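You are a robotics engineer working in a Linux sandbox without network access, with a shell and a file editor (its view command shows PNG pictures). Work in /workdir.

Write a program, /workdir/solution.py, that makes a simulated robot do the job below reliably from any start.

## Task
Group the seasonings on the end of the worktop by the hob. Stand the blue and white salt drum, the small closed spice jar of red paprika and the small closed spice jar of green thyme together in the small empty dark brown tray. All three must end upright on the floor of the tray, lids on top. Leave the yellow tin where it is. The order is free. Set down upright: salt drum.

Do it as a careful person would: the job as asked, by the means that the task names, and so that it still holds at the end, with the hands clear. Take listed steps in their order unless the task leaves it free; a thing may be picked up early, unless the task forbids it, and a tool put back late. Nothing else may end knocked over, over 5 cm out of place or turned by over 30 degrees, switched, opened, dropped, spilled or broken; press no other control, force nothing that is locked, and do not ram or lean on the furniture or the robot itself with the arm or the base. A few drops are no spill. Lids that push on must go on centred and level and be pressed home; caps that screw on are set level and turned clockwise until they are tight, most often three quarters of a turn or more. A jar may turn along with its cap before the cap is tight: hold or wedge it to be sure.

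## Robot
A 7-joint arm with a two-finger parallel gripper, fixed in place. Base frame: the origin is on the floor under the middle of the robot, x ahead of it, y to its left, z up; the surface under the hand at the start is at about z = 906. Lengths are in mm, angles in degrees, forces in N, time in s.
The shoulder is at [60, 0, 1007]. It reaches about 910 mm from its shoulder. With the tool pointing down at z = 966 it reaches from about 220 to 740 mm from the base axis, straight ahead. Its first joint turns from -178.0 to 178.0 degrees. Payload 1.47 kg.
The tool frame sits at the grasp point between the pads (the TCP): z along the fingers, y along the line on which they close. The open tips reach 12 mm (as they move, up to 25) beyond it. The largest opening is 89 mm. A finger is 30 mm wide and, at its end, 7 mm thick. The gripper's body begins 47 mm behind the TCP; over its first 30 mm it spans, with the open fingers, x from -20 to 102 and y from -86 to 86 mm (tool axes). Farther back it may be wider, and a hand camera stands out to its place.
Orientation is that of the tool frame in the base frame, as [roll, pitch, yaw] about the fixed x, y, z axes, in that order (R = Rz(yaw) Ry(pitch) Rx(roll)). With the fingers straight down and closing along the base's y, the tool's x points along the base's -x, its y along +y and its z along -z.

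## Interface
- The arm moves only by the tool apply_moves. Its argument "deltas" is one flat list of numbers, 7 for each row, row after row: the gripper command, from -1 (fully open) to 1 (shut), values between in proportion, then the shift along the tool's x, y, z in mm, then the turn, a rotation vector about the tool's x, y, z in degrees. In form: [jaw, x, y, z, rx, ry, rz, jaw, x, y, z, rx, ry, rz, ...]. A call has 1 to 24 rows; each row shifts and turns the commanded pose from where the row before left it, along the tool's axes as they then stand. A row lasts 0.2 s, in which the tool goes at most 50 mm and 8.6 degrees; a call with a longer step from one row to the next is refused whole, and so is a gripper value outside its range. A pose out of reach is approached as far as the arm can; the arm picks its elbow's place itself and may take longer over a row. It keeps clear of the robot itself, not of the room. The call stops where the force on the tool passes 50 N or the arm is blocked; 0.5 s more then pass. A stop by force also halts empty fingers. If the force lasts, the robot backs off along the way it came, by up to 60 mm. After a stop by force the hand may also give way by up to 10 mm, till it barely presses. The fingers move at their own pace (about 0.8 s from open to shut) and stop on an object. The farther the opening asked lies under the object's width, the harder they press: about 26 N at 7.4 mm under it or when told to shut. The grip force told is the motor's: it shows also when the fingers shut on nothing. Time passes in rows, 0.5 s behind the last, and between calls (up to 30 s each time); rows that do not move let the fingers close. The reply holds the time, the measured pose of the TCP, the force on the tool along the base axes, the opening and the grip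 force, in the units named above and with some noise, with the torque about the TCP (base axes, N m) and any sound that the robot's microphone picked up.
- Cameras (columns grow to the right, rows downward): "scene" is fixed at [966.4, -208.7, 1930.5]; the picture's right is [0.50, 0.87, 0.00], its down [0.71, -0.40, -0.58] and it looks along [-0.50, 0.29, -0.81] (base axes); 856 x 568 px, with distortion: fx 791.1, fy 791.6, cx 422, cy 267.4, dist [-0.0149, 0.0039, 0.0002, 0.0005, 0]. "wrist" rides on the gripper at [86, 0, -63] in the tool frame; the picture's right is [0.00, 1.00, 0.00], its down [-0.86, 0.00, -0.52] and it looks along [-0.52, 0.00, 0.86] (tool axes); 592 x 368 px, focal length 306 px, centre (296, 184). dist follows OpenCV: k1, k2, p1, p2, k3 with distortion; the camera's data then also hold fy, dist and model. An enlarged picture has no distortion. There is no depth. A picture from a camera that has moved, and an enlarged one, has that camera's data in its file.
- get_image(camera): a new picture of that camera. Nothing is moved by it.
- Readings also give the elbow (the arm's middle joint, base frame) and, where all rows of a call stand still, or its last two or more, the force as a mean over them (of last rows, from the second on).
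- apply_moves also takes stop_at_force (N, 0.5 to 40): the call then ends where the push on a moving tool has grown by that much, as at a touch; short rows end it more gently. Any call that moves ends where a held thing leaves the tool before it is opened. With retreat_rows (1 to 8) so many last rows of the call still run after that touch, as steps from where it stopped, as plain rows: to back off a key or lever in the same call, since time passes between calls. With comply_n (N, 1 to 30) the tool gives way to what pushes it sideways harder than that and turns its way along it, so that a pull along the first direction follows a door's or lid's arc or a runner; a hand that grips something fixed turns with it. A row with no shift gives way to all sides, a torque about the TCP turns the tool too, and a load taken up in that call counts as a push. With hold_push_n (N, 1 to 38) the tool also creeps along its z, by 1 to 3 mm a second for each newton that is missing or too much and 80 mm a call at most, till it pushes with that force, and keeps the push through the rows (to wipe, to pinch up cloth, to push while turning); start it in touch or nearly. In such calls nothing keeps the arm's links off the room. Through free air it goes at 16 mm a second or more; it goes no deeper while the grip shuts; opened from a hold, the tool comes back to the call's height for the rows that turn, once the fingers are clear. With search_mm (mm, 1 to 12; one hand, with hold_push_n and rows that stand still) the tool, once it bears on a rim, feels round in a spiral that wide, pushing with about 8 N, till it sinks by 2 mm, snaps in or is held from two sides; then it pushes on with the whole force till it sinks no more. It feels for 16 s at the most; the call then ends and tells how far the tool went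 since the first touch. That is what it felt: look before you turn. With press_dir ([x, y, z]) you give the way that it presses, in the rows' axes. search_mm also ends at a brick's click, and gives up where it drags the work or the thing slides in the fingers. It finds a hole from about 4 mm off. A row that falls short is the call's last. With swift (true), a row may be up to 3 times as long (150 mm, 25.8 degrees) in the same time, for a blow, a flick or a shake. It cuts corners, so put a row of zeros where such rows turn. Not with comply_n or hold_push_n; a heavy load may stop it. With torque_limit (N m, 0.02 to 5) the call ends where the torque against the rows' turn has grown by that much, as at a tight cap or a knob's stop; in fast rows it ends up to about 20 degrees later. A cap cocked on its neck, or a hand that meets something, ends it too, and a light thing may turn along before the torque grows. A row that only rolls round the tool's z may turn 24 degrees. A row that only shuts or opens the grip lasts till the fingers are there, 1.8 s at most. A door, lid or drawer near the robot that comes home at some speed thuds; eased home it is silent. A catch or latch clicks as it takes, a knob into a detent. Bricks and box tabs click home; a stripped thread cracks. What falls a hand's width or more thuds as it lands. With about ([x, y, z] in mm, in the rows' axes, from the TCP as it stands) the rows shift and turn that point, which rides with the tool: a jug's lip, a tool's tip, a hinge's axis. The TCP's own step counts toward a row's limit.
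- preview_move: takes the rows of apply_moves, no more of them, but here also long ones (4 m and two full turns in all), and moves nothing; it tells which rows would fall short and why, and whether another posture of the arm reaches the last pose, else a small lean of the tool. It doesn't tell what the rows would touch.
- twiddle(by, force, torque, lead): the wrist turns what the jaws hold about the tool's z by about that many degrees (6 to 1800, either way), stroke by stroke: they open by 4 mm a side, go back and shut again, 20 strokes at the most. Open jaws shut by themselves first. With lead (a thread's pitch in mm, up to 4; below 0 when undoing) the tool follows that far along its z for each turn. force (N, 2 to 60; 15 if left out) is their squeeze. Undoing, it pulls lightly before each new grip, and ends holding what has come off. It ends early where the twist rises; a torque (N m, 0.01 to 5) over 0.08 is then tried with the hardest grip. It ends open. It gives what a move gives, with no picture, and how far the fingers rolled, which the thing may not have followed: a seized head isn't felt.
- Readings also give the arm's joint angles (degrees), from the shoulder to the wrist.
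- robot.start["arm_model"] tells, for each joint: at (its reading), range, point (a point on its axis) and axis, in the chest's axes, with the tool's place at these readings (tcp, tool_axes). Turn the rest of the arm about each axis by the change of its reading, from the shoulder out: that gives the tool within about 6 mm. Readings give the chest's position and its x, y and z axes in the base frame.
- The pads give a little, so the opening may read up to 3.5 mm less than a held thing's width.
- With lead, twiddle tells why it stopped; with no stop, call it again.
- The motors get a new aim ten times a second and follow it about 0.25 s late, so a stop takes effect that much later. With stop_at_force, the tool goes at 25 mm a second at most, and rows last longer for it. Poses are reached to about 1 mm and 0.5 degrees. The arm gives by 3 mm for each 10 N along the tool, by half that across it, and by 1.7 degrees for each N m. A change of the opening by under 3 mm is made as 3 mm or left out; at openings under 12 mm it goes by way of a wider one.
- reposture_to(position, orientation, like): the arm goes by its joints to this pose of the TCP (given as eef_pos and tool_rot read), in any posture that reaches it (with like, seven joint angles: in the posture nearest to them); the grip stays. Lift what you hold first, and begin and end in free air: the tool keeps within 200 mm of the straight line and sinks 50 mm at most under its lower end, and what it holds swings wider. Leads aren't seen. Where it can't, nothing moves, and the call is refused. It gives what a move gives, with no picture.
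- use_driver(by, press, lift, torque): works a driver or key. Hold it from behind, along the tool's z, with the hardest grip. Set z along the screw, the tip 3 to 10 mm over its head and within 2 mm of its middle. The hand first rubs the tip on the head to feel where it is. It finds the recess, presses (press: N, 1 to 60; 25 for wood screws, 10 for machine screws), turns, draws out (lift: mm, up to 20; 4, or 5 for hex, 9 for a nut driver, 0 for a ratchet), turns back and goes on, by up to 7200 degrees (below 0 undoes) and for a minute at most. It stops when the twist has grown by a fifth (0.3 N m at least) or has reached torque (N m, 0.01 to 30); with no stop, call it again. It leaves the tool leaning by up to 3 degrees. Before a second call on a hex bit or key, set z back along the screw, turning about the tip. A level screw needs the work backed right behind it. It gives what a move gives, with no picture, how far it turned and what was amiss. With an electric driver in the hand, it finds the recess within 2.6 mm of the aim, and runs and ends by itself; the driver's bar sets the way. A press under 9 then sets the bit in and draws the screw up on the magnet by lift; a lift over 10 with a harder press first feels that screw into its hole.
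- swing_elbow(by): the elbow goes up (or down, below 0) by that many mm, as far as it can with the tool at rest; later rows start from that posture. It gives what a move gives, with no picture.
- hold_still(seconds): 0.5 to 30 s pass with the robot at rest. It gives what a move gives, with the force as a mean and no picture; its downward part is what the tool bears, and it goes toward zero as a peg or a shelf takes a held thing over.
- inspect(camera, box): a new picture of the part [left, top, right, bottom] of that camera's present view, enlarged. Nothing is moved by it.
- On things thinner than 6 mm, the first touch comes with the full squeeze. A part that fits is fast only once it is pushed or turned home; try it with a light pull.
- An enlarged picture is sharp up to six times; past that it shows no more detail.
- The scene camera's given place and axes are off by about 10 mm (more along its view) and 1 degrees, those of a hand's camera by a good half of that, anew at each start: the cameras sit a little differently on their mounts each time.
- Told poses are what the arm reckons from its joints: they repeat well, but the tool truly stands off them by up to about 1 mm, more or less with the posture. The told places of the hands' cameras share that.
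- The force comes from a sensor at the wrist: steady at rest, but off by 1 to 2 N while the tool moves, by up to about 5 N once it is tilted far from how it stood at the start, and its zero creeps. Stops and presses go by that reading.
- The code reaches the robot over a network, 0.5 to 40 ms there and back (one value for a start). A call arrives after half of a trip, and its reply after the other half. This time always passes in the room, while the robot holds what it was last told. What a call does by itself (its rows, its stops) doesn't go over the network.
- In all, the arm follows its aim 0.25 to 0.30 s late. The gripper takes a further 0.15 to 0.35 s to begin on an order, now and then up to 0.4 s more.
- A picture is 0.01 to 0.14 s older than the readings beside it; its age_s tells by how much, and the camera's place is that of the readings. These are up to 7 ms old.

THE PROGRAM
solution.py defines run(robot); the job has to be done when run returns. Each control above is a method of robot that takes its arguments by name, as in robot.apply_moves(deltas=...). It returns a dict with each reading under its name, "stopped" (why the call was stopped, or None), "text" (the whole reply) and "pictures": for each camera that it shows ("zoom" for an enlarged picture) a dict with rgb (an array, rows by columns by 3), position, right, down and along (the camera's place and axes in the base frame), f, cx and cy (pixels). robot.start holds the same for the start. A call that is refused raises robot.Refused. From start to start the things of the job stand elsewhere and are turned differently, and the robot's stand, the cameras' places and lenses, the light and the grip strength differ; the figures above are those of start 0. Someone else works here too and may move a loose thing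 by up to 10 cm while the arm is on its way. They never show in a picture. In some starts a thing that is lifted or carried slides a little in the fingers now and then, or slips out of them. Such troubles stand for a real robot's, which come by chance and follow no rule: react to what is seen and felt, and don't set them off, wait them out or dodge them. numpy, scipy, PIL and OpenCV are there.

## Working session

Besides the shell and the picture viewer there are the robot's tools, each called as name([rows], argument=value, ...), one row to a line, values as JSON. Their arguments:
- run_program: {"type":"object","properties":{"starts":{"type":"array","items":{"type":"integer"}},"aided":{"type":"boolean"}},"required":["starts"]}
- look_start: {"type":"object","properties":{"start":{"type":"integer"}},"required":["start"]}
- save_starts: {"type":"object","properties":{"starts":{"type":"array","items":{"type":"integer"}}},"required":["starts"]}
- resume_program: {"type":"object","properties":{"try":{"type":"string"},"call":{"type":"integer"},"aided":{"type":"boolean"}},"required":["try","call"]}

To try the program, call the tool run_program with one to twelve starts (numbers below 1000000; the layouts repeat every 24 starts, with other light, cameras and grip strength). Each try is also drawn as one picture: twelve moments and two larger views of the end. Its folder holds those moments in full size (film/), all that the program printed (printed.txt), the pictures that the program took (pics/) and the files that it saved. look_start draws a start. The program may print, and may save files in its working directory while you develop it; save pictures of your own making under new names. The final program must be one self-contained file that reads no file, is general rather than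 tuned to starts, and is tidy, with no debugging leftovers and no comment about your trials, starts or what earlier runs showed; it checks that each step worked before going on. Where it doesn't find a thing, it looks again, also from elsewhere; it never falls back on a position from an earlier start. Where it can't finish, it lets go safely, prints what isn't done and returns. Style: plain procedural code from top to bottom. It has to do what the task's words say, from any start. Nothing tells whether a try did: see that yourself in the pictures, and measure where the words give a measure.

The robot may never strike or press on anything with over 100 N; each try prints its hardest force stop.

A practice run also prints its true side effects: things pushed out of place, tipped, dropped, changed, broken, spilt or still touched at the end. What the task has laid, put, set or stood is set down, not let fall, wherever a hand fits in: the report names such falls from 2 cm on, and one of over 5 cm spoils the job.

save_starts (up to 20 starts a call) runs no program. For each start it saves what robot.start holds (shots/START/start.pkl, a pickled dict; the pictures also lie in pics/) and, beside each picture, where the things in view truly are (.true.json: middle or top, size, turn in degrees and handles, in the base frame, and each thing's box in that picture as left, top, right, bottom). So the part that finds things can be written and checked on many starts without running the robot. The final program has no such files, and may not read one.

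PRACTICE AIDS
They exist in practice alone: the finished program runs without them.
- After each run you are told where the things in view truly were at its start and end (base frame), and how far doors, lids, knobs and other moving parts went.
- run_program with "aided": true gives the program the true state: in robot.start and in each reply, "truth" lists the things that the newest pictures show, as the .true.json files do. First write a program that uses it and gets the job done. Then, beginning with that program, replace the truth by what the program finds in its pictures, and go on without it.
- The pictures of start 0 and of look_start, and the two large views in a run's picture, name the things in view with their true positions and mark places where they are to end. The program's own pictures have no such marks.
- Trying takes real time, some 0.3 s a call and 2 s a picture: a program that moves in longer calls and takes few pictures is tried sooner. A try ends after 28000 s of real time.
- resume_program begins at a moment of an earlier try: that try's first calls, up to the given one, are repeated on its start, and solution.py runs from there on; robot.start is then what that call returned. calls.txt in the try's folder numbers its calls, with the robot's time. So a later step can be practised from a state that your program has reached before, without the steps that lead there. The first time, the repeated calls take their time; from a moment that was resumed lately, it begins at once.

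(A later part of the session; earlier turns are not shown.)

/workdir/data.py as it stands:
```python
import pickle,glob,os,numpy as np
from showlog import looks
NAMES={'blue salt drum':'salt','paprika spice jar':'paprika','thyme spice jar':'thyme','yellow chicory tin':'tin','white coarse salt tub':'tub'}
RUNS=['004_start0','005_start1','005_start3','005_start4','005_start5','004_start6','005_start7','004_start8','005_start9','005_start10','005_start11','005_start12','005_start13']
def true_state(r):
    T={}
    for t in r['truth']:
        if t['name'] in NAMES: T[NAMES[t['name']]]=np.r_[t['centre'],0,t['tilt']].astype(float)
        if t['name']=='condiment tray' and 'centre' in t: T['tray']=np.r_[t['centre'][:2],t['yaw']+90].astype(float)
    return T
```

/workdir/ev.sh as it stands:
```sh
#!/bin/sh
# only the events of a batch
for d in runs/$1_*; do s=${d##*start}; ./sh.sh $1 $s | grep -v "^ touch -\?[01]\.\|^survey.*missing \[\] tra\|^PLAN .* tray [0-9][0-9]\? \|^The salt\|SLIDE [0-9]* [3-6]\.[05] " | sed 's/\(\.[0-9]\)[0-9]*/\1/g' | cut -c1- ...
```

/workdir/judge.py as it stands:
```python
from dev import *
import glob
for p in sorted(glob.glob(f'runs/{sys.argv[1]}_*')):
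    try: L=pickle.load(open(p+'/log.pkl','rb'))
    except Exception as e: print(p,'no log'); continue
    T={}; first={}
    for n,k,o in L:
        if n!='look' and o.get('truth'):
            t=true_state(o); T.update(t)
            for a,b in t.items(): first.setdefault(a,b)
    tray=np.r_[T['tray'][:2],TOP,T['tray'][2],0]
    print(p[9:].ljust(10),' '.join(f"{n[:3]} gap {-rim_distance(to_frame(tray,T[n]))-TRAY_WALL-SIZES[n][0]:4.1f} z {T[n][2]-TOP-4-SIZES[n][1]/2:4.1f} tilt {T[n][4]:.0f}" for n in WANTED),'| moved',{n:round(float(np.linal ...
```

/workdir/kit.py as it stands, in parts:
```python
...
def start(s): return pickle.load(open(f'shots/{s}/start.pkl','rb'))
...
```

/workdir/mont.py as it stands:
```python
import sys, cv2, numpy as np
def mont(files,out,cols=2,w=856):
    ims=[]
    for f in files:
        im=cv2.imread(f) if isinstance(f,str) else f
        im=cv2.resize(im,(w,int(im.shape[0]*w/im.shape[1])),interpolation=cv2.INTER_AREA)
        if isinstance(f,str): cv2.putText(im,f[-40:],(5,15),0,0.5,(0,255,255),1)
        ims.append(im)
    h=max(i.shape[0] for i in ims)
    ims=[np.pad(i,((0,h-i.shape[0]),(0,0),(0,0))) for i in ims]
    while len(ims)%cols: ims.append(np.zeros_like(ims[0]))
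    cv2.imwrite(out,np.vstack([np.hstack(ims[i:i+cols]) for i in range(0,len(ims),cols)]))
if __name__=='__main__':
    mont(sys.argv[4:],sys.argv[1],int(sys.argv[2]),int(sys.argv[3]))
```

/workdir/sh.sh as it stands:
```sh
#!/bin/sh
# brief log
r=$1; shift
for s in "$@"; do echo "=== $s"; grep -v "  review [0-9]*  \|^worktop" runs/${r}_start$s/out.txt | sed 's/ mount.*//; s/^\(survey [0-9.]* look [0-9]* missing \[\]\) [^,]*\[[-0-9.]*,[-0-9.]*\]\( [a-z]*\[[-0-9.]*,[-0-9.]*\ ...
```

run_program(starts=[2410,174,198,183,171,170,175,177,180,172,179,173], aided=true)

```text
start 2410: the program ran to its end; ended at 193 s after 113 calls; force stops 0; side effects: none; picture: runs/018_start2410/film.png
truly, at the start (base frame, mm): blue salt drum middle [652.0, 146.0, 962.0], turned -140.0 degrees; condiment tray top [446.0, 169.0, 904.0], turned 28.0 degrees; paprika spice jar middle [550.0, 84.0, 947.0], turned -135.0 degrees; thyme spice jar middle [557.0, 373.0, 947.0], turned -135.0 degrees; condiment tray middle [446.0, 169.0, 912.0], turned 28.0 degrees; front left ring knob middle [368.0, 318.0, 922.0], turned to 0.0 degrees (shut 0.0, open 160.0); candle drawer middle [538.0, 178.0, 779.0], slid to 0.0 (shut 0.0, open 384.0); back right ring knob middle [424.0, 375.0, 922.0], turned to 0.0 degrees (shut 0.0, open 160.0)
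truly, at the end (base frame, mm): blue salt drum middle [458.0, 148.0, 966.0], turned -140.0 degrees; paprika spice jar middle [406.0, 196.0, 951.0], turned -135.0 degrees; thyme spice jar middle [450.0, 216.0, 951.0], turned -136.0 degrees; yellow chicory tin middle [734.0, 267.0, 975.0], turned -95.0 degrees; condiment tray middle [446.0, 169.0, 912.0], turned 28.0 degrees; knotted bread bag middle [951.0, 152.0, 900.0], turned -45.0 degrees
truly, parts that move: front left ring knob turns from 0 (shut) to 160 (open) degrees: 0 at the start, 0 to 0 on the way, 0 at the end; candle drawer slides from 0 (shut) to 384 (open) mm: 0 at the start, 0 to 0 on the way, 0 at the end; back right ring knob turns from 0 (shut) to 160 (open) degrees: 0 at the start, 0 to 0 on the way, 0 at the end; front right ring knob turns from 0 (shut) to 160 (open) degrees: 0 at the start, 0 to 0 on the way, 0 at the end; back left ring knob turns from 0 (shut) to 160 (open) degrees: 0 at the start, 0 to 0 on the way, 0 at the end; hob spark button slides from 0 (shut) to 2 (open) mm: -0 at the start, -0 to -0 on the way, -0 at the end

start 174: the program ran to its end; ended at 247 s after 128 calls; force stops 0; side effects: none; picture: runs/018_start174/film.png
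truly, at the start (base frame, mm): blue salt drum middle [330.0, -738.0, 962.0], turned 174.0 degrees; condiment tray top [445.0, -357.0, 904.0], turned -168.0 degrees; paprika spice jar middle [466.0, -230.0, 947.0], turned 27.0 degrees; thyme spice jar middle [501.0, -528.0, 947.0], turned 96.0 degrees; condiment tray middle [445.0, -357.0, 912.0], turned -168.0 degrees; front right ring knob middle [615.0, -255.0, 922.0], turned to 0.0 degrees (shut 0.0, open 160.0); front left ring knob middle [615.0, -335.0, 922.0], turned to 0.0 degrees (shut 0.0, open 160.0); moka pot lid middle [760.0, -305.0, 1122.0], turned to -0.0 degrees (shut 0.0, open 100.0); moka pot top middle [738.0, -305.0, 1068.0], turned -180.0 degrees
truly, at the end (base frame, mm): blue salt drum middle [452.0, -380.0, 966.0], turned 155.0 degrees; condiment tray top [445.0, -357.0, 904.0], turned -168.0 degrees; paprika spice jar middle [460.0, -303.0, 951.0], turned 29.0 degrees; thyme spice jar middle [417.0, -323.0, 951.0], turned 42.0 degrees; condiment tray middle [445.0, -357.0, 912.0], turned -168.0 degrees
truly, parts that move: front right ring knob turns from 0 (shut) to 160 (open) degrees: 0 at the start, 0 to 0 on the way, 0 at the end; front left ring knob turns from 0 (shut) to 160 (open) degrees: 0 at the start, 0 to 0 on the way, 0 at the end; moka pot lid turns from 0 (shut) to 100 (open) degrees: -0 at the start, -0 to -0 on the way, -0 at the end; back right ring knob turns from 0 (shut) to 160 (open) degrees: 0 at the start, 0 to 0 on the way, 0 at the end; back left ring knob turns from 0 (shut) to 160 (open) degrees: 0 at the start, 0 to 0 on the way, 0 at the end; hob spark button slides from 0 (shut) to 2 (open) mm: -0 at the start, -0 to -0 on the way, -0 at the end

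start 198: the program ran to its end; ended at 203 s after 116 calls; force stops 0; side effects: none; picture: runs/018_start198/film.png
truly, at the start (base frame, mm): blue salt drum middle [330.0, -738.0, 962.0], turned 174.0 degrees; condiment tray top [445.0, -357.0, 904.0], turned -168.0 degrees; paprika spice jar middle [466.0, -230.0, 947.0], turned 27.0 degrees; thyme spice jar middle [501.0, -528.0, 947.0], turned 96.0 degrees; lid middle [-70.0, -660.0, 1059.0], turned -180.0 degrees; black server middle [-171.0, -523.0, 956.0], turned 54.0 degrees; black cutlery tray middle [0.0, -375.0, 842.0], turned -180.0 degrees; table fork middle [0.0, -371.0, 826.0], turned -180.0 degrees; plum spatula middle [-151.0, -579.0, 957.0], turned -19.0 degrees; table spoon middle [-1.0, -414.0, 828.0], turned -180.0 degrees; yellow chicory tin middle [320.0, -600.0, 975.0], turned 130.0 degrees; quilted oven mitt middle [-70.0, -725.0, 1349.0], turned -180.0 degrees; table spoon middle [-1.0, -328.0, 828.0], turned -180.0 degrees; table fork middle [0.0, -457.0, 826.0], turned -180.0 degrees; table fork middle [0.0, -285.0, 826.0], turned -180.0 degrees; knotted bread bag middle [85.0, -630.0, 900.0], turned -180.0 degrees
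truly, at the end (base frame, mm): blue salt drum middle [449.0, -381.0, 966.0], turned 134.0 degrees; condiment tray top [445.0, -357.0, 904.0], turned -168.0 degrees; paprika spice jar middle [460.0, -312.0, 951.0], turned 29.0 degrees; thyme spice jar middle [413.0, -325.0, 951.0], turned 100.0 degrees; moka pot top middle [738.0, -305.0, 1068.0], turned -180.0 degrees; front right ring knob middle [615.0, -255.0, 922.0], turned to 0.0 degrees (shut 0.0, open 160.0); condiment tray middle [445.0, -357.0, 912.0], turned -168.0 degrees; front left ring knob middle [615.0, -335.0, 922.0], turned to 0.0 degrees (shut 0.0, open 160.0); back right ring knob middle [615.0, -415.0, 922.0], turned to 0.0 degrees (shut 0.0, open 160.0); moka pot boiler middle [760.0, -305.0, 980.0], turned -180.0 degrees; back left ring knob middle [615.0, -495.0, 922.0], turned to 0.0 degrees (shut 0.0, open 160.0); yellow chicory tin middle [320.0, -600.0, 975.0], turned 130.0 degrees
truly, parts that move: front left ring knob turns from 0 (shut) to 160 (open) degrees: 0 at the start, 0 to 0 on the way, 0 at the end; front right ring knob turns from 0 (shut) to 160 (open) degrees: 0 at the start, 0 to 0 on the way, 0 at the end; back right ring knob turns from 0 (shut) to 160 (open) degrees: 0 at the start, 0 to 0 on the way, 0 at the end; back left ring knob turns from 0 (shut) to 160 (open) degrees: 0 at the start, 0 to 0 on the way, 0 at the end; hob spark button slides from 0 (shut) to 2 (open) mm: -0 at the start, -0 to -0 on the way, -0 at the end; candle drawer slides from 0 (shut) to 384 (open) mm: 0 at the start, 0 to 0 on the way, 0 at the end

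start 183: the program ran to its end; ended at 218 s after 118 calls; force stops 0; side effects: none; picture: runs/018_start183/film.png
truly, at the start (base frame, mm): blue salt drum middle [699.0, 285.0, 962.0], turned -130.0 degrees; condiment tray top [479.0, 59.0, 904.0], turned 27.0 degrees; paprika spice jar middle [596.0, -50.0, 947.0], turned 9.0 degrees; thyme spice jar middle [554.0, 236.0, 947.0], turned 133.0 degrees; moka pot lid middle [279.0, 364.0, 1122.0], turned to -0.0 degrees (shut 0.0, open 100.0); moka pot top middle [295.0, 348.0, 1068.0], turned -45.0 degrees; front right ring knob middle [346.0, 226.0, 922.0], turned to 0.0 degrees (shut 0.0, open 160.0); moka pot boiler middle [279.0, 364.0, 980.0], turned -45.0 degrees; front left ring knob middle [403.0, 283.0, 922.0], turned to 0.0 degrees (shut 0.0, open 160.0); condiment tray middle [479.0, 59.0, 912.0], turned 27.0 degrees; back right ring knob middle [460.0, 340.0, 922.0], turned to 0.0 degrees (shut 0.0, open 160.0); back left ring knob middle [516.0, 396.0, 922.0], turned to 0.0 degrees (shut 0.0, open 160.0)
truly, at the end (base frame, mm): blue salt drum middle [465.0, 84.0, 966.0], turned -93.0 degrees; paprika spice jar middle [475.0, 11.0, 951.0], turned 9.0 degrees; thyme spice jar middle [516.0, 35.0, 951.0], turned 139.0 degrees; yellow chicory tin middle [757.0, 148.0, 975.0], turned -95.0 degrees; condiment tray middle [479.0, 59.0, 912.0], turned 27.0 degrees; knotted bread bag middle [986.0, 117.0, 900.0], turned -45.0 degrees
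truly, parts that move: moka pot lid turns from 0 (shut) to 100 (open) degrees: -0 at the start, -0 to -0 on the way, -0 at the end; front right ring knob turns from 0 (shut) to 160 (open) degrees: 0 at the start, 0 to 0 on the way, 0 at the end; front left ring knob turns from 0 (shut) to 160 (open) degrees: 0 at the start, 0 to 0 on the way, 0 at the end; back right ring knob turns from 0 (shut) to 160 (open) degrees: 0 at the start, 0 to 0 on the way, 0 at the end; back left ring knob turns from 0 (shut) to 160 (open) degrees: 0 at the start, 0 to 0 on the way, 0 at the end; hob spark button slides from 0 (shut) to 2 (open) mm: -0 at the start, -0 to -0 on the way, -0 at the end; candle drawer slides from 0 (shut) to 384 (open) mm: 0 at the start, 0 to 0 on the way, 0 at the end

start 171: the program ran to its end; ended at 327 s after 182 calls; force stops 0; side effects: none; picture: runs/018_start171/film.png
truly, at the start (base frame, mm): blue salt drum middle [747.0, 140.0, 962.0], turned -52.0 degrees; condiment tray top [559.0, 245.0, 904.0], turned 100.0 degrees; paprika spice jar middle [509.0, 71.0, 947.0], turned 48.0 degrees; thyme spice jar middle [639.0, 385.0, 947.0], turned -135.0 degrees
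truly, at the end (base frame, mm): blue salt drum middle [582.0, 250.0, 966.0], turned -47.0 degrees; condiment tray top [559.0, 245.0, 904.0], turned 100.0 degrees; paprika spice jar middle [521.0, 213.0, 951.0], turned 43.0 degrees; thyme spice jar middle [513.0, 261.0, 951.0], turned -125.0 degrees; yellow chicory tin middle [816.0, 279.0, 975.0], turned -95.0 degrees; condiment tray middle [559.0, 245.0, 912.0], turned 100.0 degrees; knotted bread bag middle [986.0, 117.0, 900.0], turned -45.0 degrees
truly, parts that move: front right ring knob turns from 0 (shut) to 160 (open) degrees: 0 at the start, 0 to 0 on the way, 0 at the end; front left ring knob turns from 0 (shut) to 160 (open) degrees: 0 at the start, 0 to 0 on the way, 0 at the end; moka pot lid turns from 0 (shut) to 100 (open) degrees: -0 at the start, -0 to -0 on the way, -0 at the end; back right ring knob turns from 0 (shut) to 160 (open) degrees: 0 at the start, 0 to 0 on the way, 0 at the end; back left ring knob turns from 0 (shut) to 160 (open) degrees: 0 at the start, 0 to 0 on the way, 0 at the end; candle drawer slides from 0 (shut) to 384 (open) mm: 0 at the start, 0 to 0 on the way, 0 at the end; hob spark button slides from 0 (shut) to 2 (open) mm: -0 at the start, -0 to -0 on the way, -0 at the end

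start 170: the program ran to its end; ended at 260 s after 145 calls; force stops 0; side effects: none; picture: runs/018_start170/film.png
truly, at the start (base frame, mm): blue salt drum middle [699.0, 262.0, 962.0], turned 53.0 degrees; condiment tray top [515.0, 36.0, 904.0], turned -174.0 degrees; paprika spice jar middle [681.0, 76.0, 947.0], turned -45.0 degrees; thyme spice jar middle [436.0, 189.0, 947.0], turned -46.0 degrees; condiment tray middle [515.0, 36.0, 912.0], turned -174.0 degrees; front right ring knob middle [346.0, 226.0, 922.0], turned to 0.0 degrees (shut 0.0, open 160.0); yellow chicory tin middle [758.0, 147.0, 975.0], turned -95.0 degrees
truly, at the end (base frame, mm): blue salt drum middle [514.0, 62.0, 966.0], turned -17.0 degrees; condiment tray top [516.0, 36.0, 904.0], turned -174.0 degrees; paprika spice jar middle [543.0, 0.0, 951.0], turned -41.0 degrees; thyme spice jar middle [496.0, -7.0, 951.0], turned -45.0 degrees; condiment tray middle [516.0, 36.0, 912.0], turned -174.0 degrees; yellow chicory tin middle [758.0, 147.0, 975.0], turned -95.0 degrees; front right ring knob middle [346.0, 226.0, 922.0], turned to 0.0 degrees (shut 0.0, open 160.0); front left ring knob middle [403.0, 283.0, 922.0], turned to 0.0 degrees (shut 0.0, open 160.0); back right ring knob middle [460.0, 340.0, 922.0], turned to 0.0 degrees (shut 0.0, open 160.0); moka pot lid middle [279.0, 364.0, 1122.0], turned to -0.0 degrees (shut 0.0, open 100.0)
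truly, parts that move: front right ring knob turns from 0 (shut) to 160 (open) degrees: 0 at the start, 0 to 0 on the way, 0 at the end; moka pot lid turns from 0 (shut) to 100 (open) degrees: -0 at the start, -0 to -0 on the way, -0 at the end; front left ring knob turns from 0 (shut) to 160 (open) degrees: 0 at the start, 0 to 0 on the way, 0 at the end; back right ring knob turns from 0 (shut) to 160 (open) degrees: 0 at the start, 0 to 0 on the way, 0 at the end; back left ring knob turns from 0 (shut) to 160 (open) degrees: 0 at the start, 0 to 0 on the way, 0 at the end; hob spark button slides from 0 (shut) to 2 (open) mm: -0 at the start, -0 to -0 on the way, -0 at the end; candle drawer slides from 0 (shut) to 384 (open) mm: 0 at the start, 0 to 0 on the way, 0 at the end

start 175: the program ran to its end; ended at 45 s after 60 calls; force stops 0; side effects: none; picture: runs/018_start175/film.png
truly, at the start (base frame, mm): blue salt drum middle [317.0, 600.0, 962.0], turned 75.0 degrees; condiment tray top [153.0, 440.0, 904.0], turned -125.0 degrees; paprika spice jar middle [301.0, 516.0, 947.0], turned 91.0 degrees; thyme spice jar middle [80.0, 676.0, 947.0], turned -90.0 degrees; moka pot lid middle [-160.0, 405.0, 1122.0], turned to -0.0 degrees (shut 0.0, open 100.0); moka pot top middle [-137.0, 405.0, 1068.0], turned 0.0 degrees; moka pot boiler middle [-160.0, 405.0, 980.0], turned 0.0 degrees; front right ring knob middle [-15.0, 355.0, 922.0], turned to 0.0 degrees (shut 0.0, open 160.0); front left ring knob middle [-15.0, 435.0, 922.0], turned to 0.0 degrees (shut 0.0, open 160.0); back right ring knob middle [-15.0, 515.0, 922.0], turned to 0.0 degrees (shut 0.0, open 160.0); back left ring knob middle [-15.0, 595.0, 922.0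], turned to 0.0 degrees (shut 0.0, open 160.0); condiment tray middle [153.0, 440.0, 912.0], turned -125.0 degrees
truly, at the end (base frame, mm): blue salt drum middle [317.0, 600.0, 962.0], turned 75.0 degrees; condiment tray top [153.0, 440.0, 904.0], turned -125.0 degrees; paprika spice jar middle [301.0, 516.0, 947.0], turned 91.0 degrees; thyme spice jar middle [80.0, 676.0, 947.0], turned -90.0 degrees; moka pot lid middle [-160.0, 405.0, 1122.0], turned to -0.0 degrees (shut 0.0, open 100.0); moka pot top middle [-137.0, 405.0, 1068.0], turned 0.0 degrees; moka pot boiler middle [-160.0, 405.0, 980.0], turned 0.0 degrees; front right ring knob middle [-15.0, 355.0, 922.0], turned to 0.0 degrees (shut 0.0, open 160.0); front left ring knob middle [-15.0, 435.0, 922.0], turned to 0.0 degrees (shut 0.0, open 160.0); back right ring knob middle [-15.0, 515.0, 922.0], turned to 0.0 degrees (shut 0.0, open 160.0); back left ring knob middle [-15.0, 595.0, 922.0], turned to 0.0 degrees (shut 0.0, open 160.0); condiment tray middle [153.0, 440.0, 912.0], turned -125.0 degrees
truly, parts that move: moka pot lid turns from 0 (shut) to 100 (open) degrees: -0 at the start, -0 to -0 on the way, -0 at the end; front right ring knob turns from 0 (shut) to 160 (open) degrees: 0 at the start, 0 to 0 on the way, 0 at the end; front left ring knob turns from 0 (shut) to 160 (open) degrees: 0 at the start, 0 to 0 on the way, 0 at the end; back right ring knob turns from 0 (shut) to 160 (open) degrees: 0 at the start, 0 to 0 on the way, 0 at the end; back left ring knob turns from 0 (shut) to 160 (open) degrees: 0 at the start, 0 to 0 on the way, 0 at the end

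start 177: the program ran to its end; ended at 205 s after 126 calls; force stops 0; side effects: none; picture: runs/018_start177/film.png
truly, at the start (base frame, mm): blue salt drum middle [672.0, 170.0, 962.0], turned -85.0 degrees; condiment tray top [408.0, 111.0, 904.0], turned -47.0 degrees; paprika spice jar middle [565.0, 64.0, 947.0], turned -137.0 degrees; thyme spice jar middle [554.0, 441.0, 947.0], turned -135.0 degrees; moka pot lid middle [209.0, 435.0, 1122.0], turned to -0.0 degrees (shut 0.0, open 100.0); moka pot top middle [224.0, 419.0, 1068.0], turned -45.0 degrees; moka pot boiler middle [209.0, 435.0, 980.0], turned -45.0 degrees; front left ring knob middle [332.0, 354.0, 922.0], turned to 0.0 degrees (shut 0.0, open 160.0); front right ring knob middle [276.0, 297.0, 922.0], turned to 0.0 degrees (shut 0.0, open 160.0); back right ring knob middle [389.0, 410.0, 922.0], turned to 0.0 degrees (shut 0.0, open 160.0); back left ring knob middle [445.0, 467.0, 922.0], turned to 0.0 degrees (shut 0.0, open 160.0); condiment tray middle [408.0, 111.0, 912.0], turned -47.0 degrees; hob spark button middle [500.0, 521.0, 907.0], slid to -0.0 (shut 0.0, open 2.0)
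truly, at the end (base frame, mm): blue salt drum middle [439.0, 136.0, 966.0], turned -69.0 degrees; condiment tray top [409.0, 112.0, 904.0], turned -47.0 degrees; paprika spice jar middle [397.0, 67.0, 951.0], turned -137.0 degrees; thyme spice jar middle [365.0, 103.0, 951.0], turned -171.0 degrees; condiment tray middle [409.0, 112.0, 912.0], turned -47.0 degrees; yellow chicory tin middle [731.0, 335.0, 975.0], turned -95.0 degrees; front right ring knob middle [276.0, 297.0, 922.0], turned to 0.0 degrees (shut 0.0, open 160.0); front left ring knob middle [332.0, 354.0, 922.0], turned to 0.0 degrees (shut 0.0, open 160.0); back right ring knob middle [389.0, 410.0, 922.0], turned to 0.0 degrees (shut 0.0, open 160.0)
truly, parts that move: moka pot lid turns from 0 (shut) to 100 (open) degrees: -0 at the start, -0 to -0 on the way, -0 at the end; front left ring knob turns from 0 (shut) to 160 (open) degrees: 0 at the start, 0 to 0 on the way, 0 at the end; front right ring knob turns from 0 (shut) to 160 (open) degrees: 0 at the start, 0 to 0 on the way, 0 at the end; back right ring knob turns from 0 (shut) to 160 (open) degrees: 0 at the start, 0 to 0 on the way, 0 at the end; back left ring knob turns from 0 (shut) to 160 (open) degrees: 0 at the start, 0 to 0 on the way, 0 at the end; hob spark button slides from 0 (shut) to 2 (open) mm: -0 at the start, -0 to -0 on the way, -0 at the end; candle drawer slides from 0 (shut) to 384 (open) mm: 0 at the start, 0 to 0 on the way, 0 at the end

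start 180: the program ran to its end; ended at 213 s after 123 calls; force stops 0; side effects: none; picture: runs/018_start180/film.png
truly, at the start (base frame, mm): blue salt drum middle [608.0, 119.0, 962.0], turned -157.0 degrees; condiment tray top [412.0, 182.0, 904.0], turned -120.0 degrees; paprika spice jar middle [512.0, 96.0, 947.0], turned -135.0 degrees; thyme spice jar middle [546.0, 419.0, 947.0], turned -43.0 degrees; moka pot lid middle [279.0, 435.0, 1122.0], turned to -0.0 degrees (shut 0.0, open 100.0); moka pot top middle [295.0, 419.0, 1068.0], turned -45.0 degrees; moka pot boiler middle [279.0, 435.0, 980.0], turned -45.0 degrees; front right ring knob middle [346.0, 297.0, 922.0], turned to 0.0 degrees (shut 0.0, open 160.0); front left ring knob middle [403.0, 354.0, 922.0], turned to 0.0 degrees (shut 0.0, open 160.0); back right ring knob middle [460.0, 410.0, 922.0], turned to 0.0 degrees (shut 0.0, open 160.0); condiment tray middle [412.0, 182.0, 912.0], turned -120.0 degrees; back left ring knob middle [516.0, 467.0, 922.0], turned to 0.0 degrees (shut 0.0, open 160.0); hob spark button middle [571.0, 521.0, 907.0], slid to -0.0 (shut 0.0, open 2.0)
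truly, at the end (base frame, mm): blue salt drum middle [433.0, 169.0, 966.0], turned -157.0 degrees; condiment tray top [412.0, 182.0, 904.0], turned -120.0 degrees; paprika spice jar middle [364.0, 181.0, 951.0], turned -135.0 degrees; thyme spice jar middle [391.0, 222.0, 951.0], turned -99.0 degrees; moka pot lid middle [279.0, 435.0, 1122.0], turned to -0.0 degrees (shut 0.0, open 100.0); moka pot top middle [295.0, 419.0, 1068.0], turned -45.0 degrees; condiment tray middle [412.0, 182.0, 912.0], turned -120.0 degrees; front right ring knob middle [346.0, 297.0, 922.0], turned to 0.0 degrees (shut 0.0, open 160.0); front left ring knob middle [403.0, 354.0, 922.0], turned to 0.0 degrees (shut 0.0, open 160.0); yellow chicory tin middle [696.0, 280.0, 975.0], turned -95.0 degrees; back right ring knob middle [460.0, 410.0, 922.0], turned to 0.0 degrees (shut 0.0, open 160.0); moka pot boiler middle [279.0, 435.0, 980.0], turned -45.0 degrees; back left ring knob middle [516.0, 467.0, 922.0], turned to 0.0 degrees (shut 0.0, open 160.0)
truly, parts that move: moka pot lid turns from 0 (shut) to 100 (open) degrees: -0 at the start, -0 to -0 on the way, -0 at the end; front right ring knob turns from 0 (shut) to 160 (open) degrees: 0 at the start, 0 to 0 on the way, 0 at the end; front left ring knob turns from 0 (shut) to 160 (open) degrees: 0 at the start, 0 to 0 on the way, 0 at the end; back right ring knob turns from 0 (shut) to 160 (open) degrees: 0 at the start, 0 to 0 on the way, 0 at the end; back left ring knob turns from 0 (shut) to 160 (open) degrees: 0 at the start, 0 to 0 on the way, 0 at the end; hob spark button slides from 0 (shut) to 2 (open) mm: -0 at the start, -0 to -0 on the way, -0 at the end; candle drawer slides from 0 (shut) to 384 (open) mm: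 0 at the start, 0 to 0 on the way, 0 at the end

start 172: the program ran to its end; ended at 196 s after 117 calls; force stops 0; side effects: none; picture: runs/018_start172/film.png
truly, at the start (base frame, mm): blue salt drum middle [543.0, -271.0, 962.0], turned 82.0 degrees; condiment tray top [426.0, -147.0, 904.0], turned -93.0 degrees; paprika spice jar middle [590.0, -367.0, 947.0], turned -111.0 degrees; thyme spice jar middle [638.0, -80.0, 947.0], turned 180.0 degrees; moka pot lid middle [405.0, 160.0, 1122.0], turned to -0.0 degrees (shut 0.0, open 100.0); moka pot top middle [405.0, 137.0, 1068.0], turned -90.0 degrees; condiment tray middle [426.0, -147.0, 912.0], turned -93.0 degrees; front right ring knob middle [355.0, 15.0, 922.0], turned to -0.0 degrees (shut 0.0, open 160.0); front left ring knob middle [435.0, 15.0, 922.0], turned to 0.0 degrees (shut 0.0, open 160.0); back right ring knob middle [515.0, 15.0, 922.0], turned to 0.0 degrees (shut 0.0, open 160.0); moka pot boiler middle [405.0, 160.0, 980.0], turned -90.0 degrees; back left ring knob middle [595.0, 15.0, 922.0], turned to 0.0 degrees (shut 0.0, open 160.0); yellow chicory tin middle [688.0, -280.0, 975.0], turned -140.0 degrees; hob spark button middle [672.0, 15.0, 907.0], slid to -0.0 (shut 0.0, open 2.0)
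truly, at the end (base frame, mm): blue salt drum middle [451.0, -148.0, 966.0], turned 82.0 degrees; condiment tray top [426.0, -147.0, 904.0], turned -93.0 degrees; paprika spice jar middle [383.0, -168.0, 951.0], turned -105.0 degrees; thyme spice jar middle [386.0, -120.0, 951.0], turned -179.0 degrees; moka pot lid middle [405.0, 160.0, 1122.0], turned to -0.0 degrees (shut 0.0, open 100.0); moka pot top middle [405.0, 137.0, 1068.0], turned -90.0 degrees; condiment tray middle [426.0, -147.0, 912.0], turned -93.0 degrees; front right ring knob middle [355.0, 15.0, 922.0], turned to -0.0 degrees (shut 0.0, open 160.0); front left ring knob middle [435.0, 15.0, 922.0], turned to 0.0 degrees (shut 0.0, open 160.0); back right ring knob middle [515.0, 15.0, 922.0], turned to 0.0 degrees (shut 0.0, open 160.0); moka pot boiler middle [405.0, 160.0, 980.0], turned -90.0 degrees; back left ring knob middle [595.0, 15.0, 922.0], turned to 0.0 degrees (shut 0.0, open 160.0); yellow chicory tin middle [688.0, -280.0, 975.0], turned -140.0 degrees
truly, parts that move: moka pot lid turns from 0 (shut) to 100 (open) degrees: -0 at the start, -0 to -0 on the way, -0 at the end; front right ring knob turns from 0 (shut) to 160 (open) degrees: -0 at the start, -0 to -0 on the way, -0 at the end; front left ring knob turns from 0 (shut) to 160 (open) degrees: 0 at the start, 0 to 0 on the way, 0 at the end; back right ring knob turns from 0 (shut) to 160 (open) degrees: 0 at the start, 0 to 0 on the way, 0 at the end; back left ring knob turns from 0 (shut) to 160 (open) degrees: 0 at the start, 0 to 0 on the way, 0 at the end; hob spark button slides from 0 (shut) to 2 (open) mm: -0 at the start, -0 to -0 on the way, -0 at the end; candle drawer slides from 0 (shut) to 384 (open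) mm: 0 at the start, 0 to 0 on the way, 0 at the end

start 179: the program ran to its end; ended at 264 s after 140 calls; force stops 0; side effects: none; picture: runs/018_start179/film.png
truly, at the start (base frame, mm): blue salt drum middle [665.0, 146.0, 962.0], turned -25.0 degrees; condiment tray top [479.0, 242.0, 904.0], turned 134.0 degrees; paprika spice jar middle [498.0, 61.0, 947.0], turned 151.0 degrees; thyme spice jar middle [576.0, 201.0, 947.0], turned 50.0 degrees; condiment tray middle [479.0, 242.0, 912.0], turned 134.0 degrees; front left ring knob middle [403.0, 354.0, 922.0], turned to 0.0 degrees (shut 0.0, open 160.0); front right ring knob middle [346.0, 297.0, 922.0], turned to 0.0 degrees (shut 0.0, open 160.0); back right ring knob middle [460.0, 410.0, 922.0], turned to 0.0 degrees (shut 0.0, open 160.0); moka pot lid middle [279.0, 435.0, 1122.0], turned to -0.0 degrees (shut 0.0, open 100.0); moka pot top middle [295.0, 419.0, 1068.0], turned -45.0 degrees; back left ring knob middle [516.0, 467.0, 922.0], turned to 0.0 degrees (shut 0.0, open 160.0); moka pot boiler middle [279.0, 435.0, 980.0], turned -45.0 degrees; yellow chicory tin middle [766.0, 209.0, 975.0], turned -95.0 degrees; hob spark button middle [571.0, 521.0, 907.0], slid to -0.0 (shut 0.0, open 2.0); candle drawer middle [574.0, 213.0, 779.0], slid to 0.0 (shut 0.0, open 384.0); white coarse salt tub middle [711.0, 534.0, 931.0], turned 55.0 degrees
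truly, at the end (base frame, mm): blue salt drum middle [498.0, 260.0, 966.0], turned -35.0 degrees; condiment tray top [479.0, 242.0, 904.0], turned 134.0 degrees; paprika spice jar middle [434.0, 231.0, 951.0], turned 151.0 degrees; thyme spice jar middle [468.0, 199.0, 951.0], turned 26.0 degrees; moka pot lid middle [279.0, 435.0, 1122.0], turned to -0.0 degrees (shut 0.0, open 100.0); moka pot top middle [295.0, 419.0, 1068.0], turned -45.0 degrees; condiment tray middle [479.0, 242.0, 912.0], turned 134.0 degrees; front right ring knob middle [346.0, 297.0, 922.0], turned to 0.0 degrees (shut 0.0, open 160.0); front left ring knob middle [403.0, 354.0, 922.0], turned to 0.0 degrees (shut 0.0, open 160.0); back right ring knob middle [460.0, 410.0, 922.0], turned to 0.0 degrees (shut 0.0, open 160.0); moka pot boiler middle [279.0, 435.0, 980.0], turned -45.0 degrees; back left ring knob middle [516.0, 467.0, 922.0], turned to 0.0 degrees (shut 0.0, open 160.0); yellow chicory tin middle [766.0, 209.0, 975.0], turned -95.0 degrees
truly, parts that move: front left ring knob turns from 0 (shut) to 160 (open) degrees: 0 at the start, 0 to 0 on the way, 0 at the end; front right ring knob turns from 0 (shut) to 160 (open) degrees: 0 at the start, 0 to 0 on the way, 0 at the end; back right ring knob turns from 0 (shut) to 160 (open) degrees: 0 at the start, 0 to 0 on the way, 0 at the end; moka pot lid turns from 0 (shut) to 100 (open) degrees: -0 at the start, -0 to -0 on the way, -0 at the end; back left ring knob turns from 0 (shut) to 160 (open) degrees: 0 at the start, 0 to 0 on the way, 0 at the end; hob spark button slides from 0 (shut) to 2 (open) mm: -0 at the start, -0 to -0 on the way, -0 at the end; candle drawer slides from 0 (shut) to 384 (open) mm: 0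 at the start, 0 to 0 on the way, 0 at the end

start 173: the program ran to its end; ended at 201 s after 116 calls; force stops 0; side effects: none; picture: runs/018_start173/film.png
truly, at the start (base frame, mm): blue salt drum middle [581.0, 157.0, 962.0], turned -155.0 degrees; condiment tray top [455.0, 93.0, 904.0], turned 48.0 degrees; paprika spice jar middle [544.0, -7.0, 947.0], turned -135.0 degrees; thyme spice jar middle [603.0, 450.0, 947.0], turned 45.0 degrees; moka pot lid middle [244.0, 400.0, 1122.0], turned to -0.0 degrees (shut 0.0, open 100.0); moka pot top middle [260.0, 384.0, 1068.0], turned -45.0 degrees; front left ring knob middle [368.0, 318.0, 922.0], turned to 0.0 degrees (shut 0.0, open 160.0); front right ring knob middle [311.0, 262.0, 922.0], turned to 0.0 degrees (shut 0.0, open 160.0); moka pot boiler middle [244.0, 400.0, 980.0], turned -45.0 degrees; back right ring knob middle [424.0, 375.0, 922.0], turned to 0.0 degrees (shut 0.0, open 160.0); back left ring knob middle [481.0, 431.0, 922.0], turned to 0.0 degrees (shut 0.0, open 160.0); condiment tray middle [455.0, 93.0, 912.0], turned 48.0 degrees; hob spark button middle [535.0, 486.0, 907.0], slid to -0.0 (shut 0.0, open 2.0); yellow chicory tin middle [728.0, 177.0, 975.0], turned -95.0 degrees
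truly, at the end (base frame, mm): blue salt drum middle [472.0, 76.0, 966.0], turned -156.0 degrees; paprika spice jar middle [409.0, 102.0, 951.0], turned -135.0 degrees; thyme spice jar middle [441.0, 137.0, 951.0], turned 50.0 degrees; yellow chicory tin middle [728.0, 177.0, 975.0], turned -95.0 degrees; condiment tray middle [455.0, 93.0, 912.0], turned 48.0 degrees; knotted bread bag middle [951.0, 152.0, 900.0], turned -45.0 degrees
truly, parts that move: moka pot lid turns from 0 (shut) to 100 (open) degrees: -0 at the start, -0 to -0 on the way, -0 at the end; front left ring knob turns from 0 (shut) to 160 (open) degrees: 0 at the start, 0 to 0 on the way, 0 at the end; front right ring knob turns from 0 (shut) to 160 (open) degrees: 0 at the start, 0 to 0 on the way, 0 at the end; back right ring knob turns from 0 (shut) to 160 (open) degrees: 0 at the start, 0 to 0 on the way, 0 at the end; back left ring knob turns from 0 (shut) to 160 (open) degrees: 0 at the start, 0 to 0 on the way, 0 at the end; hob spark button slides from 0 (shut) to 2 (open) mm: -0 at the start, -0 to -0 on the way, -0 at the end; candle drawer slides from 0 (shut) to 384 (open) mm: 0 at the start, 0 to 0 on the way, 0 at the end
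```

```bash
cd /workdir; cat runs/018_start175/out.txt | cut -c1-200 | head -30; python judge.py 018; ./ev.sh 018 | grep -v "^Letting go and looking again: a move fell\|^While" | head -60
```

```text
Letting go and looking again: a move fell short.
Letting go and looking again: a move fell short.
Letting go and looking again: a move fell short.
Letting go and looking again: a move fell short.
Letting go and looking again: a move fell short.
Letting go and looking again: a move fell short.
Letting go and looking again: a move fell short.
Letting go and looking again: a move fell short.
Letting go and looking again: a move fell short.
Letting go and looking again: a move fell short.
Letting go and looking again: a move fell short.
Letting go and looking again: a move fell short.
Not done: not seen standing in the tray: paprika, thyme, salt.
END 45.0 73
start170   pap gap  8.9 z -0.5 tilt 0 thy gap  7.6 z -0.5 tilt 0 sal gap 10.9 z -0.5 tilt 0 | moved {'tin': 0, 'tub': 0, 'tray': 1}
start171   pap gap  7.1 z -0.5 tilt 0 thy gap  8.3 z -0.5 tilt 0 sal gap 13.5 z -0.5 tilt 0 | moved {'tin': 0, 'tub': 0, 'tray': 0}
start172   pap gap  8.8 z -0.5 tilt 0 thy gap  7.1 z -0.5 tilt 0 sal gap 12.0 z -0.5 tilt 0 | moved {'tin': 0, 'tub': 0, 'tray': 0}
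start173   pap gap  7.9 z -0.5 tilt 0 thy gap  8.7 z -0.5 tilt 0 sal gap 13.0 z -0.5 tilt 0 | moved {'tin': 0, 'tub': 0, 'tray': 0}
start174   pap gap  2.3 z -0.5 tilt 0 thy gap 11.7 z -0.5 tilt 0 sal gap 13.0 z -0.5 tilt 0 | moved {'tin': 0, 'tub': 0, 'tray': 0}
start175   pap gap -117.1 z -4.5 tilt 0 thy gap -184.4 z -4.5 tilt 0 sal gap -208.1 z -4.5 tilt 0 | moved {'tray': 0}
start177   pap gap  7.3 z -0.5 tilt 0 thy gap  8.6 z -0.5 tilt 0 sal gap -1.3 z -0.5 tilt 0 | moved {'tin': 0, 'tub': 0, 'tray': 1}
start179   pap gap  8.7 z -0.5 tilt 0 thy gap  8.7 z -0.5 tilt 0 sal gap 10.8 z -0.5 tilt 0 | moved {'tin': 0, 'tub': 0, 'tray': 0}
start180   pap gap  7.1 z -0.5 tilt 0 thy gap  7.9 z -0.5 tilt 0 sal gap 12.3 z -0.5 tilt 0 | moved {'tin': 0, 'tub': 0, 'tray': 0}
start183   pap gap  6.6 z -0.5 tilt 0 thy gap  9.9 z -0.5 tilt 0 sal gap  8.4 z -0.5 tilt 0 | moved {'tin': 0, 'tub': 0, 'tray': 0}
start198   pap gap  8.0 z -0.5 tilt 0 thy gap  7.4 z -0.5 tilt 0 sal gap 12.7 z -0.5 tilt 0 | moved {'tin': 0, 'tub': 0, 'tray': 0}
start2410  pap gap  9.4 z -0.5 tilt 0 thy gap  6.4 z -0.5 tilt 0 sal gap 12.8 z -0.5 tilt 0 | moved {'tin': 0, 'tub': 0, 'tray': 0}
=== 170
 SLIDE 8 27.1 38.1 pap[-0.1,-0.9,-4.7]
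Letting go and looking again: the paprika has slipped in the fingers.
 touch -4.4 [0.1, 0.4, 0.5] 38.1
END 260.4 197
=== 171
 SLIDE 9 30.0 37.3 pap[-1.4,11.1,9.9,0.0,11.0]
Letting go and looking again: the paprika has slipped in the fingers.
 touch 12.5 [-0.1, 0.2, -0.2] 37.3
 SLIDE 37 37.0 69.1 sal[1.8,2.3,-0.6]
Letting go and looking again: the salt has slipped in the fingers.
END 326.6 240
=== 172
 touch 2.4 [-0.1, -0.2, -5.3] 68.0
END 195.9 162
=== 173
END 200.6 158
=== 174
 touch 15.2 [-0.3, -0.3, 0.5] 39.2
Letting go and looking again: the paprika touched down too early.
 touch 14.9 [0.3, -0.1, 0.2] 39.2
 touch 6.8 [0.5, 0.1, -3.4] 68.8
END 246.8 174
=== 175
Not done: not seen standing in the tray: paprika, thyme, salt.
END 45.0 73
=== 177
 review 31 MOVED sal[0.7,-0.4] tin[2.7,-0.7] tub[3.2,-0.9] pap[0.7,1.4] thy[0.7,0.0] tra[2.0,1.5,-0.4] 0.1
 touch 5.7 [0.1, -0.1, -4.7] 67.2
 review 42 MOVED sal[0.3,0.2] tin[2.7,-0.7] tub[3.2,-0.9] pap[-0.3,0.4] thy[-0.3,0.0] tra[1.4,1.4,-1.3] 0.2
END 205.1 174
=== 179
 SLIDE 18 39.0 36.4 thy[-2.3,-0.2,0.7,0.0,4.0]
Letting go and looking again: the thyme has slipped in the fingers.
 touch 2.8 [-0.3, 1.1, -4.2] 69.2
END 263.7 190
=== 180
Letting go and looking again: there is no clear way for the hand.
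 touch 3.9 [0.2, 0.0, -4.7] 67.2
END 212.6 167
=== 183
 touch 2.3 [0.2, -0.2, -0.1] 39.6
 touch 2.0 [0.3, 0.2, 0.2] 39.6
 touch 2.5 [0.3, 0.0, -5.4] 67.2
END 218.2 160
=== 198
 touch 5.4 [-0.2, 0.1, -3.1] 68.8
END 203.3 159
=== 2410
END 193.2 154
```

```bash
cd /workdir && cat > t58.py <<'EOF'
from dev import *
L=pickle.load(open(f'runs/{sys.argv[1]}/log.pkl','rb'))
for i,(n,k,o) in list(enumerate(L))[int(sys.argv[2]):int(sys.argv[3])]:
    if n=='look': print(i,'look',k); continue
    if 'eef_pos' not in o: continue
    d=np.reshape(k.get('deltas',[0]*7),(-1,7))
    print(i,n,len(d),d[:,1:].sum(0).round().tolist(),o['t'],o['eef_pos'],o['tool_rot'],o['joint angles'],o['width'],o.get('stopped'), o.get('text','')[:int(sys.argv[4]) if len(sys.argv)>4 else 0])
print([ (j['range']) for j in L[0][2]['arm_model']['joints']] if 'joints' in L[0][2]['arm_model'] else L[0][2]['arm_model'])
EOF
python t58.py 018_start175 0 12 200; python - <<'EOF'
import sys; sys.path.insert(0,'/workdir')
import os,kit,numpy as np
from scipy.spatial.transform import Rotation
for s in sorted(map(int,os.listdir('shots')),key=lambda s:(s%24,s)):
    if s%24 in (1,7,6,4) or s<18:
        d=kit.start(s); print(s,s%24,np.round(d['eef_pos']),np.round(d['tool_rot']),np.round(d['joint angles']))
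EOF
```

```text
0 start 1 [0, 0, 0, 0, 0, 0] 0.0 [-147.2, 337.6, 1210.9] [-180.0, 0.0, 180.0] [120.4, -9.4, 1.0, 86.4, 0.1, 103.1, -58.6] 88.8 None t: 0.0
eef_pos: [-147.2, 337.6, 1210.9]
tool_rot: [-180.0, 0.0, 180.0]
ft_force: [0.0, 0.0, 0.0]
moment: [0.0, 0.0, 0.0]
width: 88.8
grip_force: 0.0
joint angles: [120.4, -9.4, 1.0, 86.4, 0.1, 103.1, 
3 look find_room
4 apply_moves 3 [0.0, 0.0, 0.0, -0.0, -0.0, -0.0] 1.5 [-147.2, 337.6, 1210.8] [-180.0, 0.0, 180.0] [120.4, -9.4, 1.0, 86.4, 0.1, 103.1, -58.6] 88.8 None t: 1.5
eef_pos: [-147.2, 337.6, 1210.8]
tool_rot: [-180.0, 0.0, 180.0]
ft_force: [0.0, -0.1, 0.0]
mean force: [-0.04, 0.02, 0.02]
moment: [0.01, 0.01, 0.0]
width: 88.8
grip_force: 0.0
joint angles: [1
5 apply_moves 3 [-8.0, -14.0, -14.0, -0.0, 0.0, 0.0] 2.5 [-143.9, 332.5, 1215.8] [-180.0, 0.0, 180.0] [120.3, -10.1, 1.0, 86.1, 0.2, 103.9, -58.6] 88.8 None t: 2.5
eef_pos: [-143.9, 332.5, 1215.8]
tool_rot: [-180.0, 0.0, 180.0]
ft_force: [-0.2, 0.2, -0.3]
moment: [-0.04, -0.02, 0.0]
width: 88.8
grip_force: 0.1
joint angles: [120.3, -10.1, 1.0, 86.1, 0.2, 
6 hold_still 1 [0, 0, 0, 0, 0, 0] 4.0 [-143.9, 332.5, 1215.8] [-180.0, 0.0, 180.0] [120.3, -10.0, 1.0, 86.1, 0.2, 104.0, -58.6] 88.8 None t: 4.0
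eef_pos: [-143.9, 332.5, 1215.8]
tool_rot: [-180.0, 0.0, 180.0]
ft_force: [-0.2, 0.4, -0.2]
mean force: [-0.18, 0.26, -0.21]
moment: [-0.06, -0.03, 0.0]
width: 88.8
grip_force: 0.0
joint angles
9 look find_room
10 apply_moves 3 [0.0, 0.0, 0.0, -0.0, 0.0, 0.0] 5.4 [-144.0, 332.5, 1215.8] [-180.0, 0.0, 180.0] [120.3, -10.0, 1.0, 86.1, 0.2, 104.0, -58.6] 88.8 None t: 5.4
eef_pos: [-144.0, 332.5, 1215.8]
tool_rot: [-180.0, 0.0, 180.0]
ft_force: [-0.1, 0.3, -0.2]
mean force: [-0.19, 0.27, -0.22]
moment: [-0.04, -0.02, 0.0]
width: 88.8
grip_force: 0.1
joint angles
11 apply_moves 3 [-5.0, -9.0, -9.0, -0.0, 0.0, 0.0] 6.2 [-143.9, 332.5, 1215.8] [-180.0, 0.0, 180.0] [120.3, -10.0, 1.0, 86.1, 0.2, 104.0, -58.6] 88.8 None t: 6.2
eef_pos: [-143.9, 332.5, 1215.8]
tool_rot: [-180.0, 0.0, 180.0]
ft_force: [-0.3, 0.3, -0.2]
moment: [-0.05, -0.04, 0.0]
width: 88.8
grip_force: 0.1
joint angles: [120.3, -10.0, 1.0, 86.1, 0.2, 
{'at': [120.43, -9.42, 0.97, 86.35, 0.14, 103.05, -58.57], 'range': [[-175.0, 175.0], [-116.0, 118.0], [-175.0, 175.0], [-3.0, 181.0], [-175.0, 175.0], [-95.0, 178.0], [-175.0, 175.0]], 'point': [[60.0, 0.0, 0.0], [60.0, 0.0, 0.0], [84.3, -41.3, 289.1], [57.3, 2.9, 297.6], [-107.7, 272.5, 450.5], [-107.7, 272.5, 450.5], [-147.3, 337.4, 353.6]], 'axis': [[0.0, 0.0, 1.0], [-0.8623, -0.5064, 0.0], [0.0829, -0.1411, 0.9865], [-0.8537, -0.5207, -0.0028], [-0.5077, 0.8313, 0.226], [-0.8535, -0.5212, -0.0003], [0.0002, 0.0003, -1.0]], 'slides': [False, False, False, False, False, False, False], 'tcp': [-147.2, 337.5, 203.8], 'tool_axes': [[-1.0, 0.0004, -0.0002], [0.0004, 1.0, 0.0003], [0.0002, 0.0003, -1.0]]}
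0 0 [ 376.  379. 1128.] [-180.    0. -180.] [  48.    5.    2.   85.   -0.   90. -130.]
1 1 [ 366.  141. 1129.] [180.   0. 180.] [  53.  -28.  -20.  115.   -9.   92. -145.]
25 1 [ 426.  244. 1170.] [-180.    0. -180.] [  34.   -4.   -0.   88.    0.   96. -146.]
2401 1 [ 293.  131. 1208.] [180.   0. 180.] [  59.  -35.  -16.  106.  -10.  108. -137.]
2425 1 [ 325.  182. 1232.] [-180.    0. -180.] [  57.  -22.  -15.   93.   -6.  108. -139.]
2449 1 [ 195.  420. 1178.] [-180.    0.  180.] [  71.   -3.    2.   86.    0.   98. -108.]
2473 1 [ 472.  249. 1130.] [ 180.    0. -180.] [  23.    2.    8.   88.   -0.   90. -149.]
2 2 [ 390.  250. 1209.] [-180.    0.  180.] [  36.   -6.    1.   83.    0.  103. -143.]
3 3 [ 328.  326. 1192.] [ 180.    0. -180.] [  50.   -6.    1.   86.    0.  100. -130.]
4 4 [ 430.    6. 1141.] [180.   0. 180.] [  83.  -43.  -50.  105.  -32.  104. -146.]
28 4 [ 391.   24. 1197.] [ 180.    0. -180.] [-88. -50.  43.  97.  36. 118. 142.]
2404 4 [ 304. -240. 1163.] [ 180.   -0. -180.] [-32. -23.  -9. 107.  -3.  96. 139.]
2428 4 [ 170. -388. 1180.] [ 180.    0. -180.] [-74. -11.  -0.  93.   0.  98. 106.]
2452 4 [ 386.   70. 1185.] [ 180.    0. -180.] [  85.  -40.  -42.  102.  -26.  108. -138.]
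2476 4 [ 450. -108. 1192.] [180.   0. 180.] [-114.  -39.   58.   87.   36.  112.  133.]
5 5 [ 323.  254. 1210.] [180.   0. 180.] [  43.  -15.    1.   92.    0.  103. -136.]
6 6 [ 124. -411. 1148.] [ 180.    0. -180.] [-82. -10.   0.  98.   0.  92.  99.]
30 6 [ 271. -338. 1185.] [-180.    0. -180.] [-56. -11.  -2.  92.  -0.  99. 122.]
2406 6 [ 381.  -89. 1136.] [-180.    0.  180.] [-84. -42.  41. 112.  27. 101. 134.]
2430 6 [ 359. -367. 1143.] [180.   0. 180.] [-50.   1.  -0.  87.   0.  92. 129.]
2454 6 [ 401. -249. 1126.] [ 180.    0. -180.] [-39. -10.   3. 101.   0.  88. 144.]
7 7 [ 361.  394. 1138.] [-180.    0.  180.] [  51.    6.    2.   82.   -0.   92. -127.]
31 7 [  10.  364. 1127.] [180.   0. 180.] [ 97. -20.   0. 111.   0.  89. -82.]
2407 7 [   0.  392. 1228.] [-180.    0.  180.] [ 98.  -8.   0.  81.   0. 106. -81.]
2431 7 [ 136.  422. 1140.] [180.   0. 180.] [  79.   -8.    1.   97.    0.   91. -100.]
2455 7 [  89.  381. 1222.] [-180.    0. -180.] [ 84. -11.   1.  86.   0. 105. -95.]
8 8 [ 316.  -50. 1181.] [ 180.    0. -180.] [-88. -55.  32. 110.  29. 117. 125.]
9 9 [ 381.  -94. 1226.] [-180.   -0. -180.] [-101.  -40.   44.   90.   30.  117.  130.]
10 10 [ 443.  165. 1157.] [-180.    0.  180.] [  86.  -17.  -51.   95.  -13.   95. -145.]
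11 11 [ 391.  247. 1195.] [-180.    0. -180.] [  36.   -7.    0.   87.    0.  100. -143.]
12 12 [ 289.  361. 1190.] [ 180.    0. -180.] [  57.   -5.    1.   86.    0.  100. -122.]
13 13 [ 391.  -30. 1220.] [ 180.    0. -180.] [-100.  -47.   43.   91.   36.  122.  133.]
14 14 [ 229.  318. 1234.] [-180.    0. -180.] [  61.  -14.    0.   86.    0.  108. -118.]
15 15 [ 382.  -90. 1185.] [-180.    0. -180.] [-104.  -49.   43.  100.   35.  115.  125.]
16 16 [ 391.   20. 1136.] [-180.    0. -180.] [-77. -50.  44. 111.  34. 106. 146.]
17 17 [ 368.  134. 1127.] [-180.   -0. -180.] [  70.  -33.  -32.  115.  -16.   94. -138.]
```

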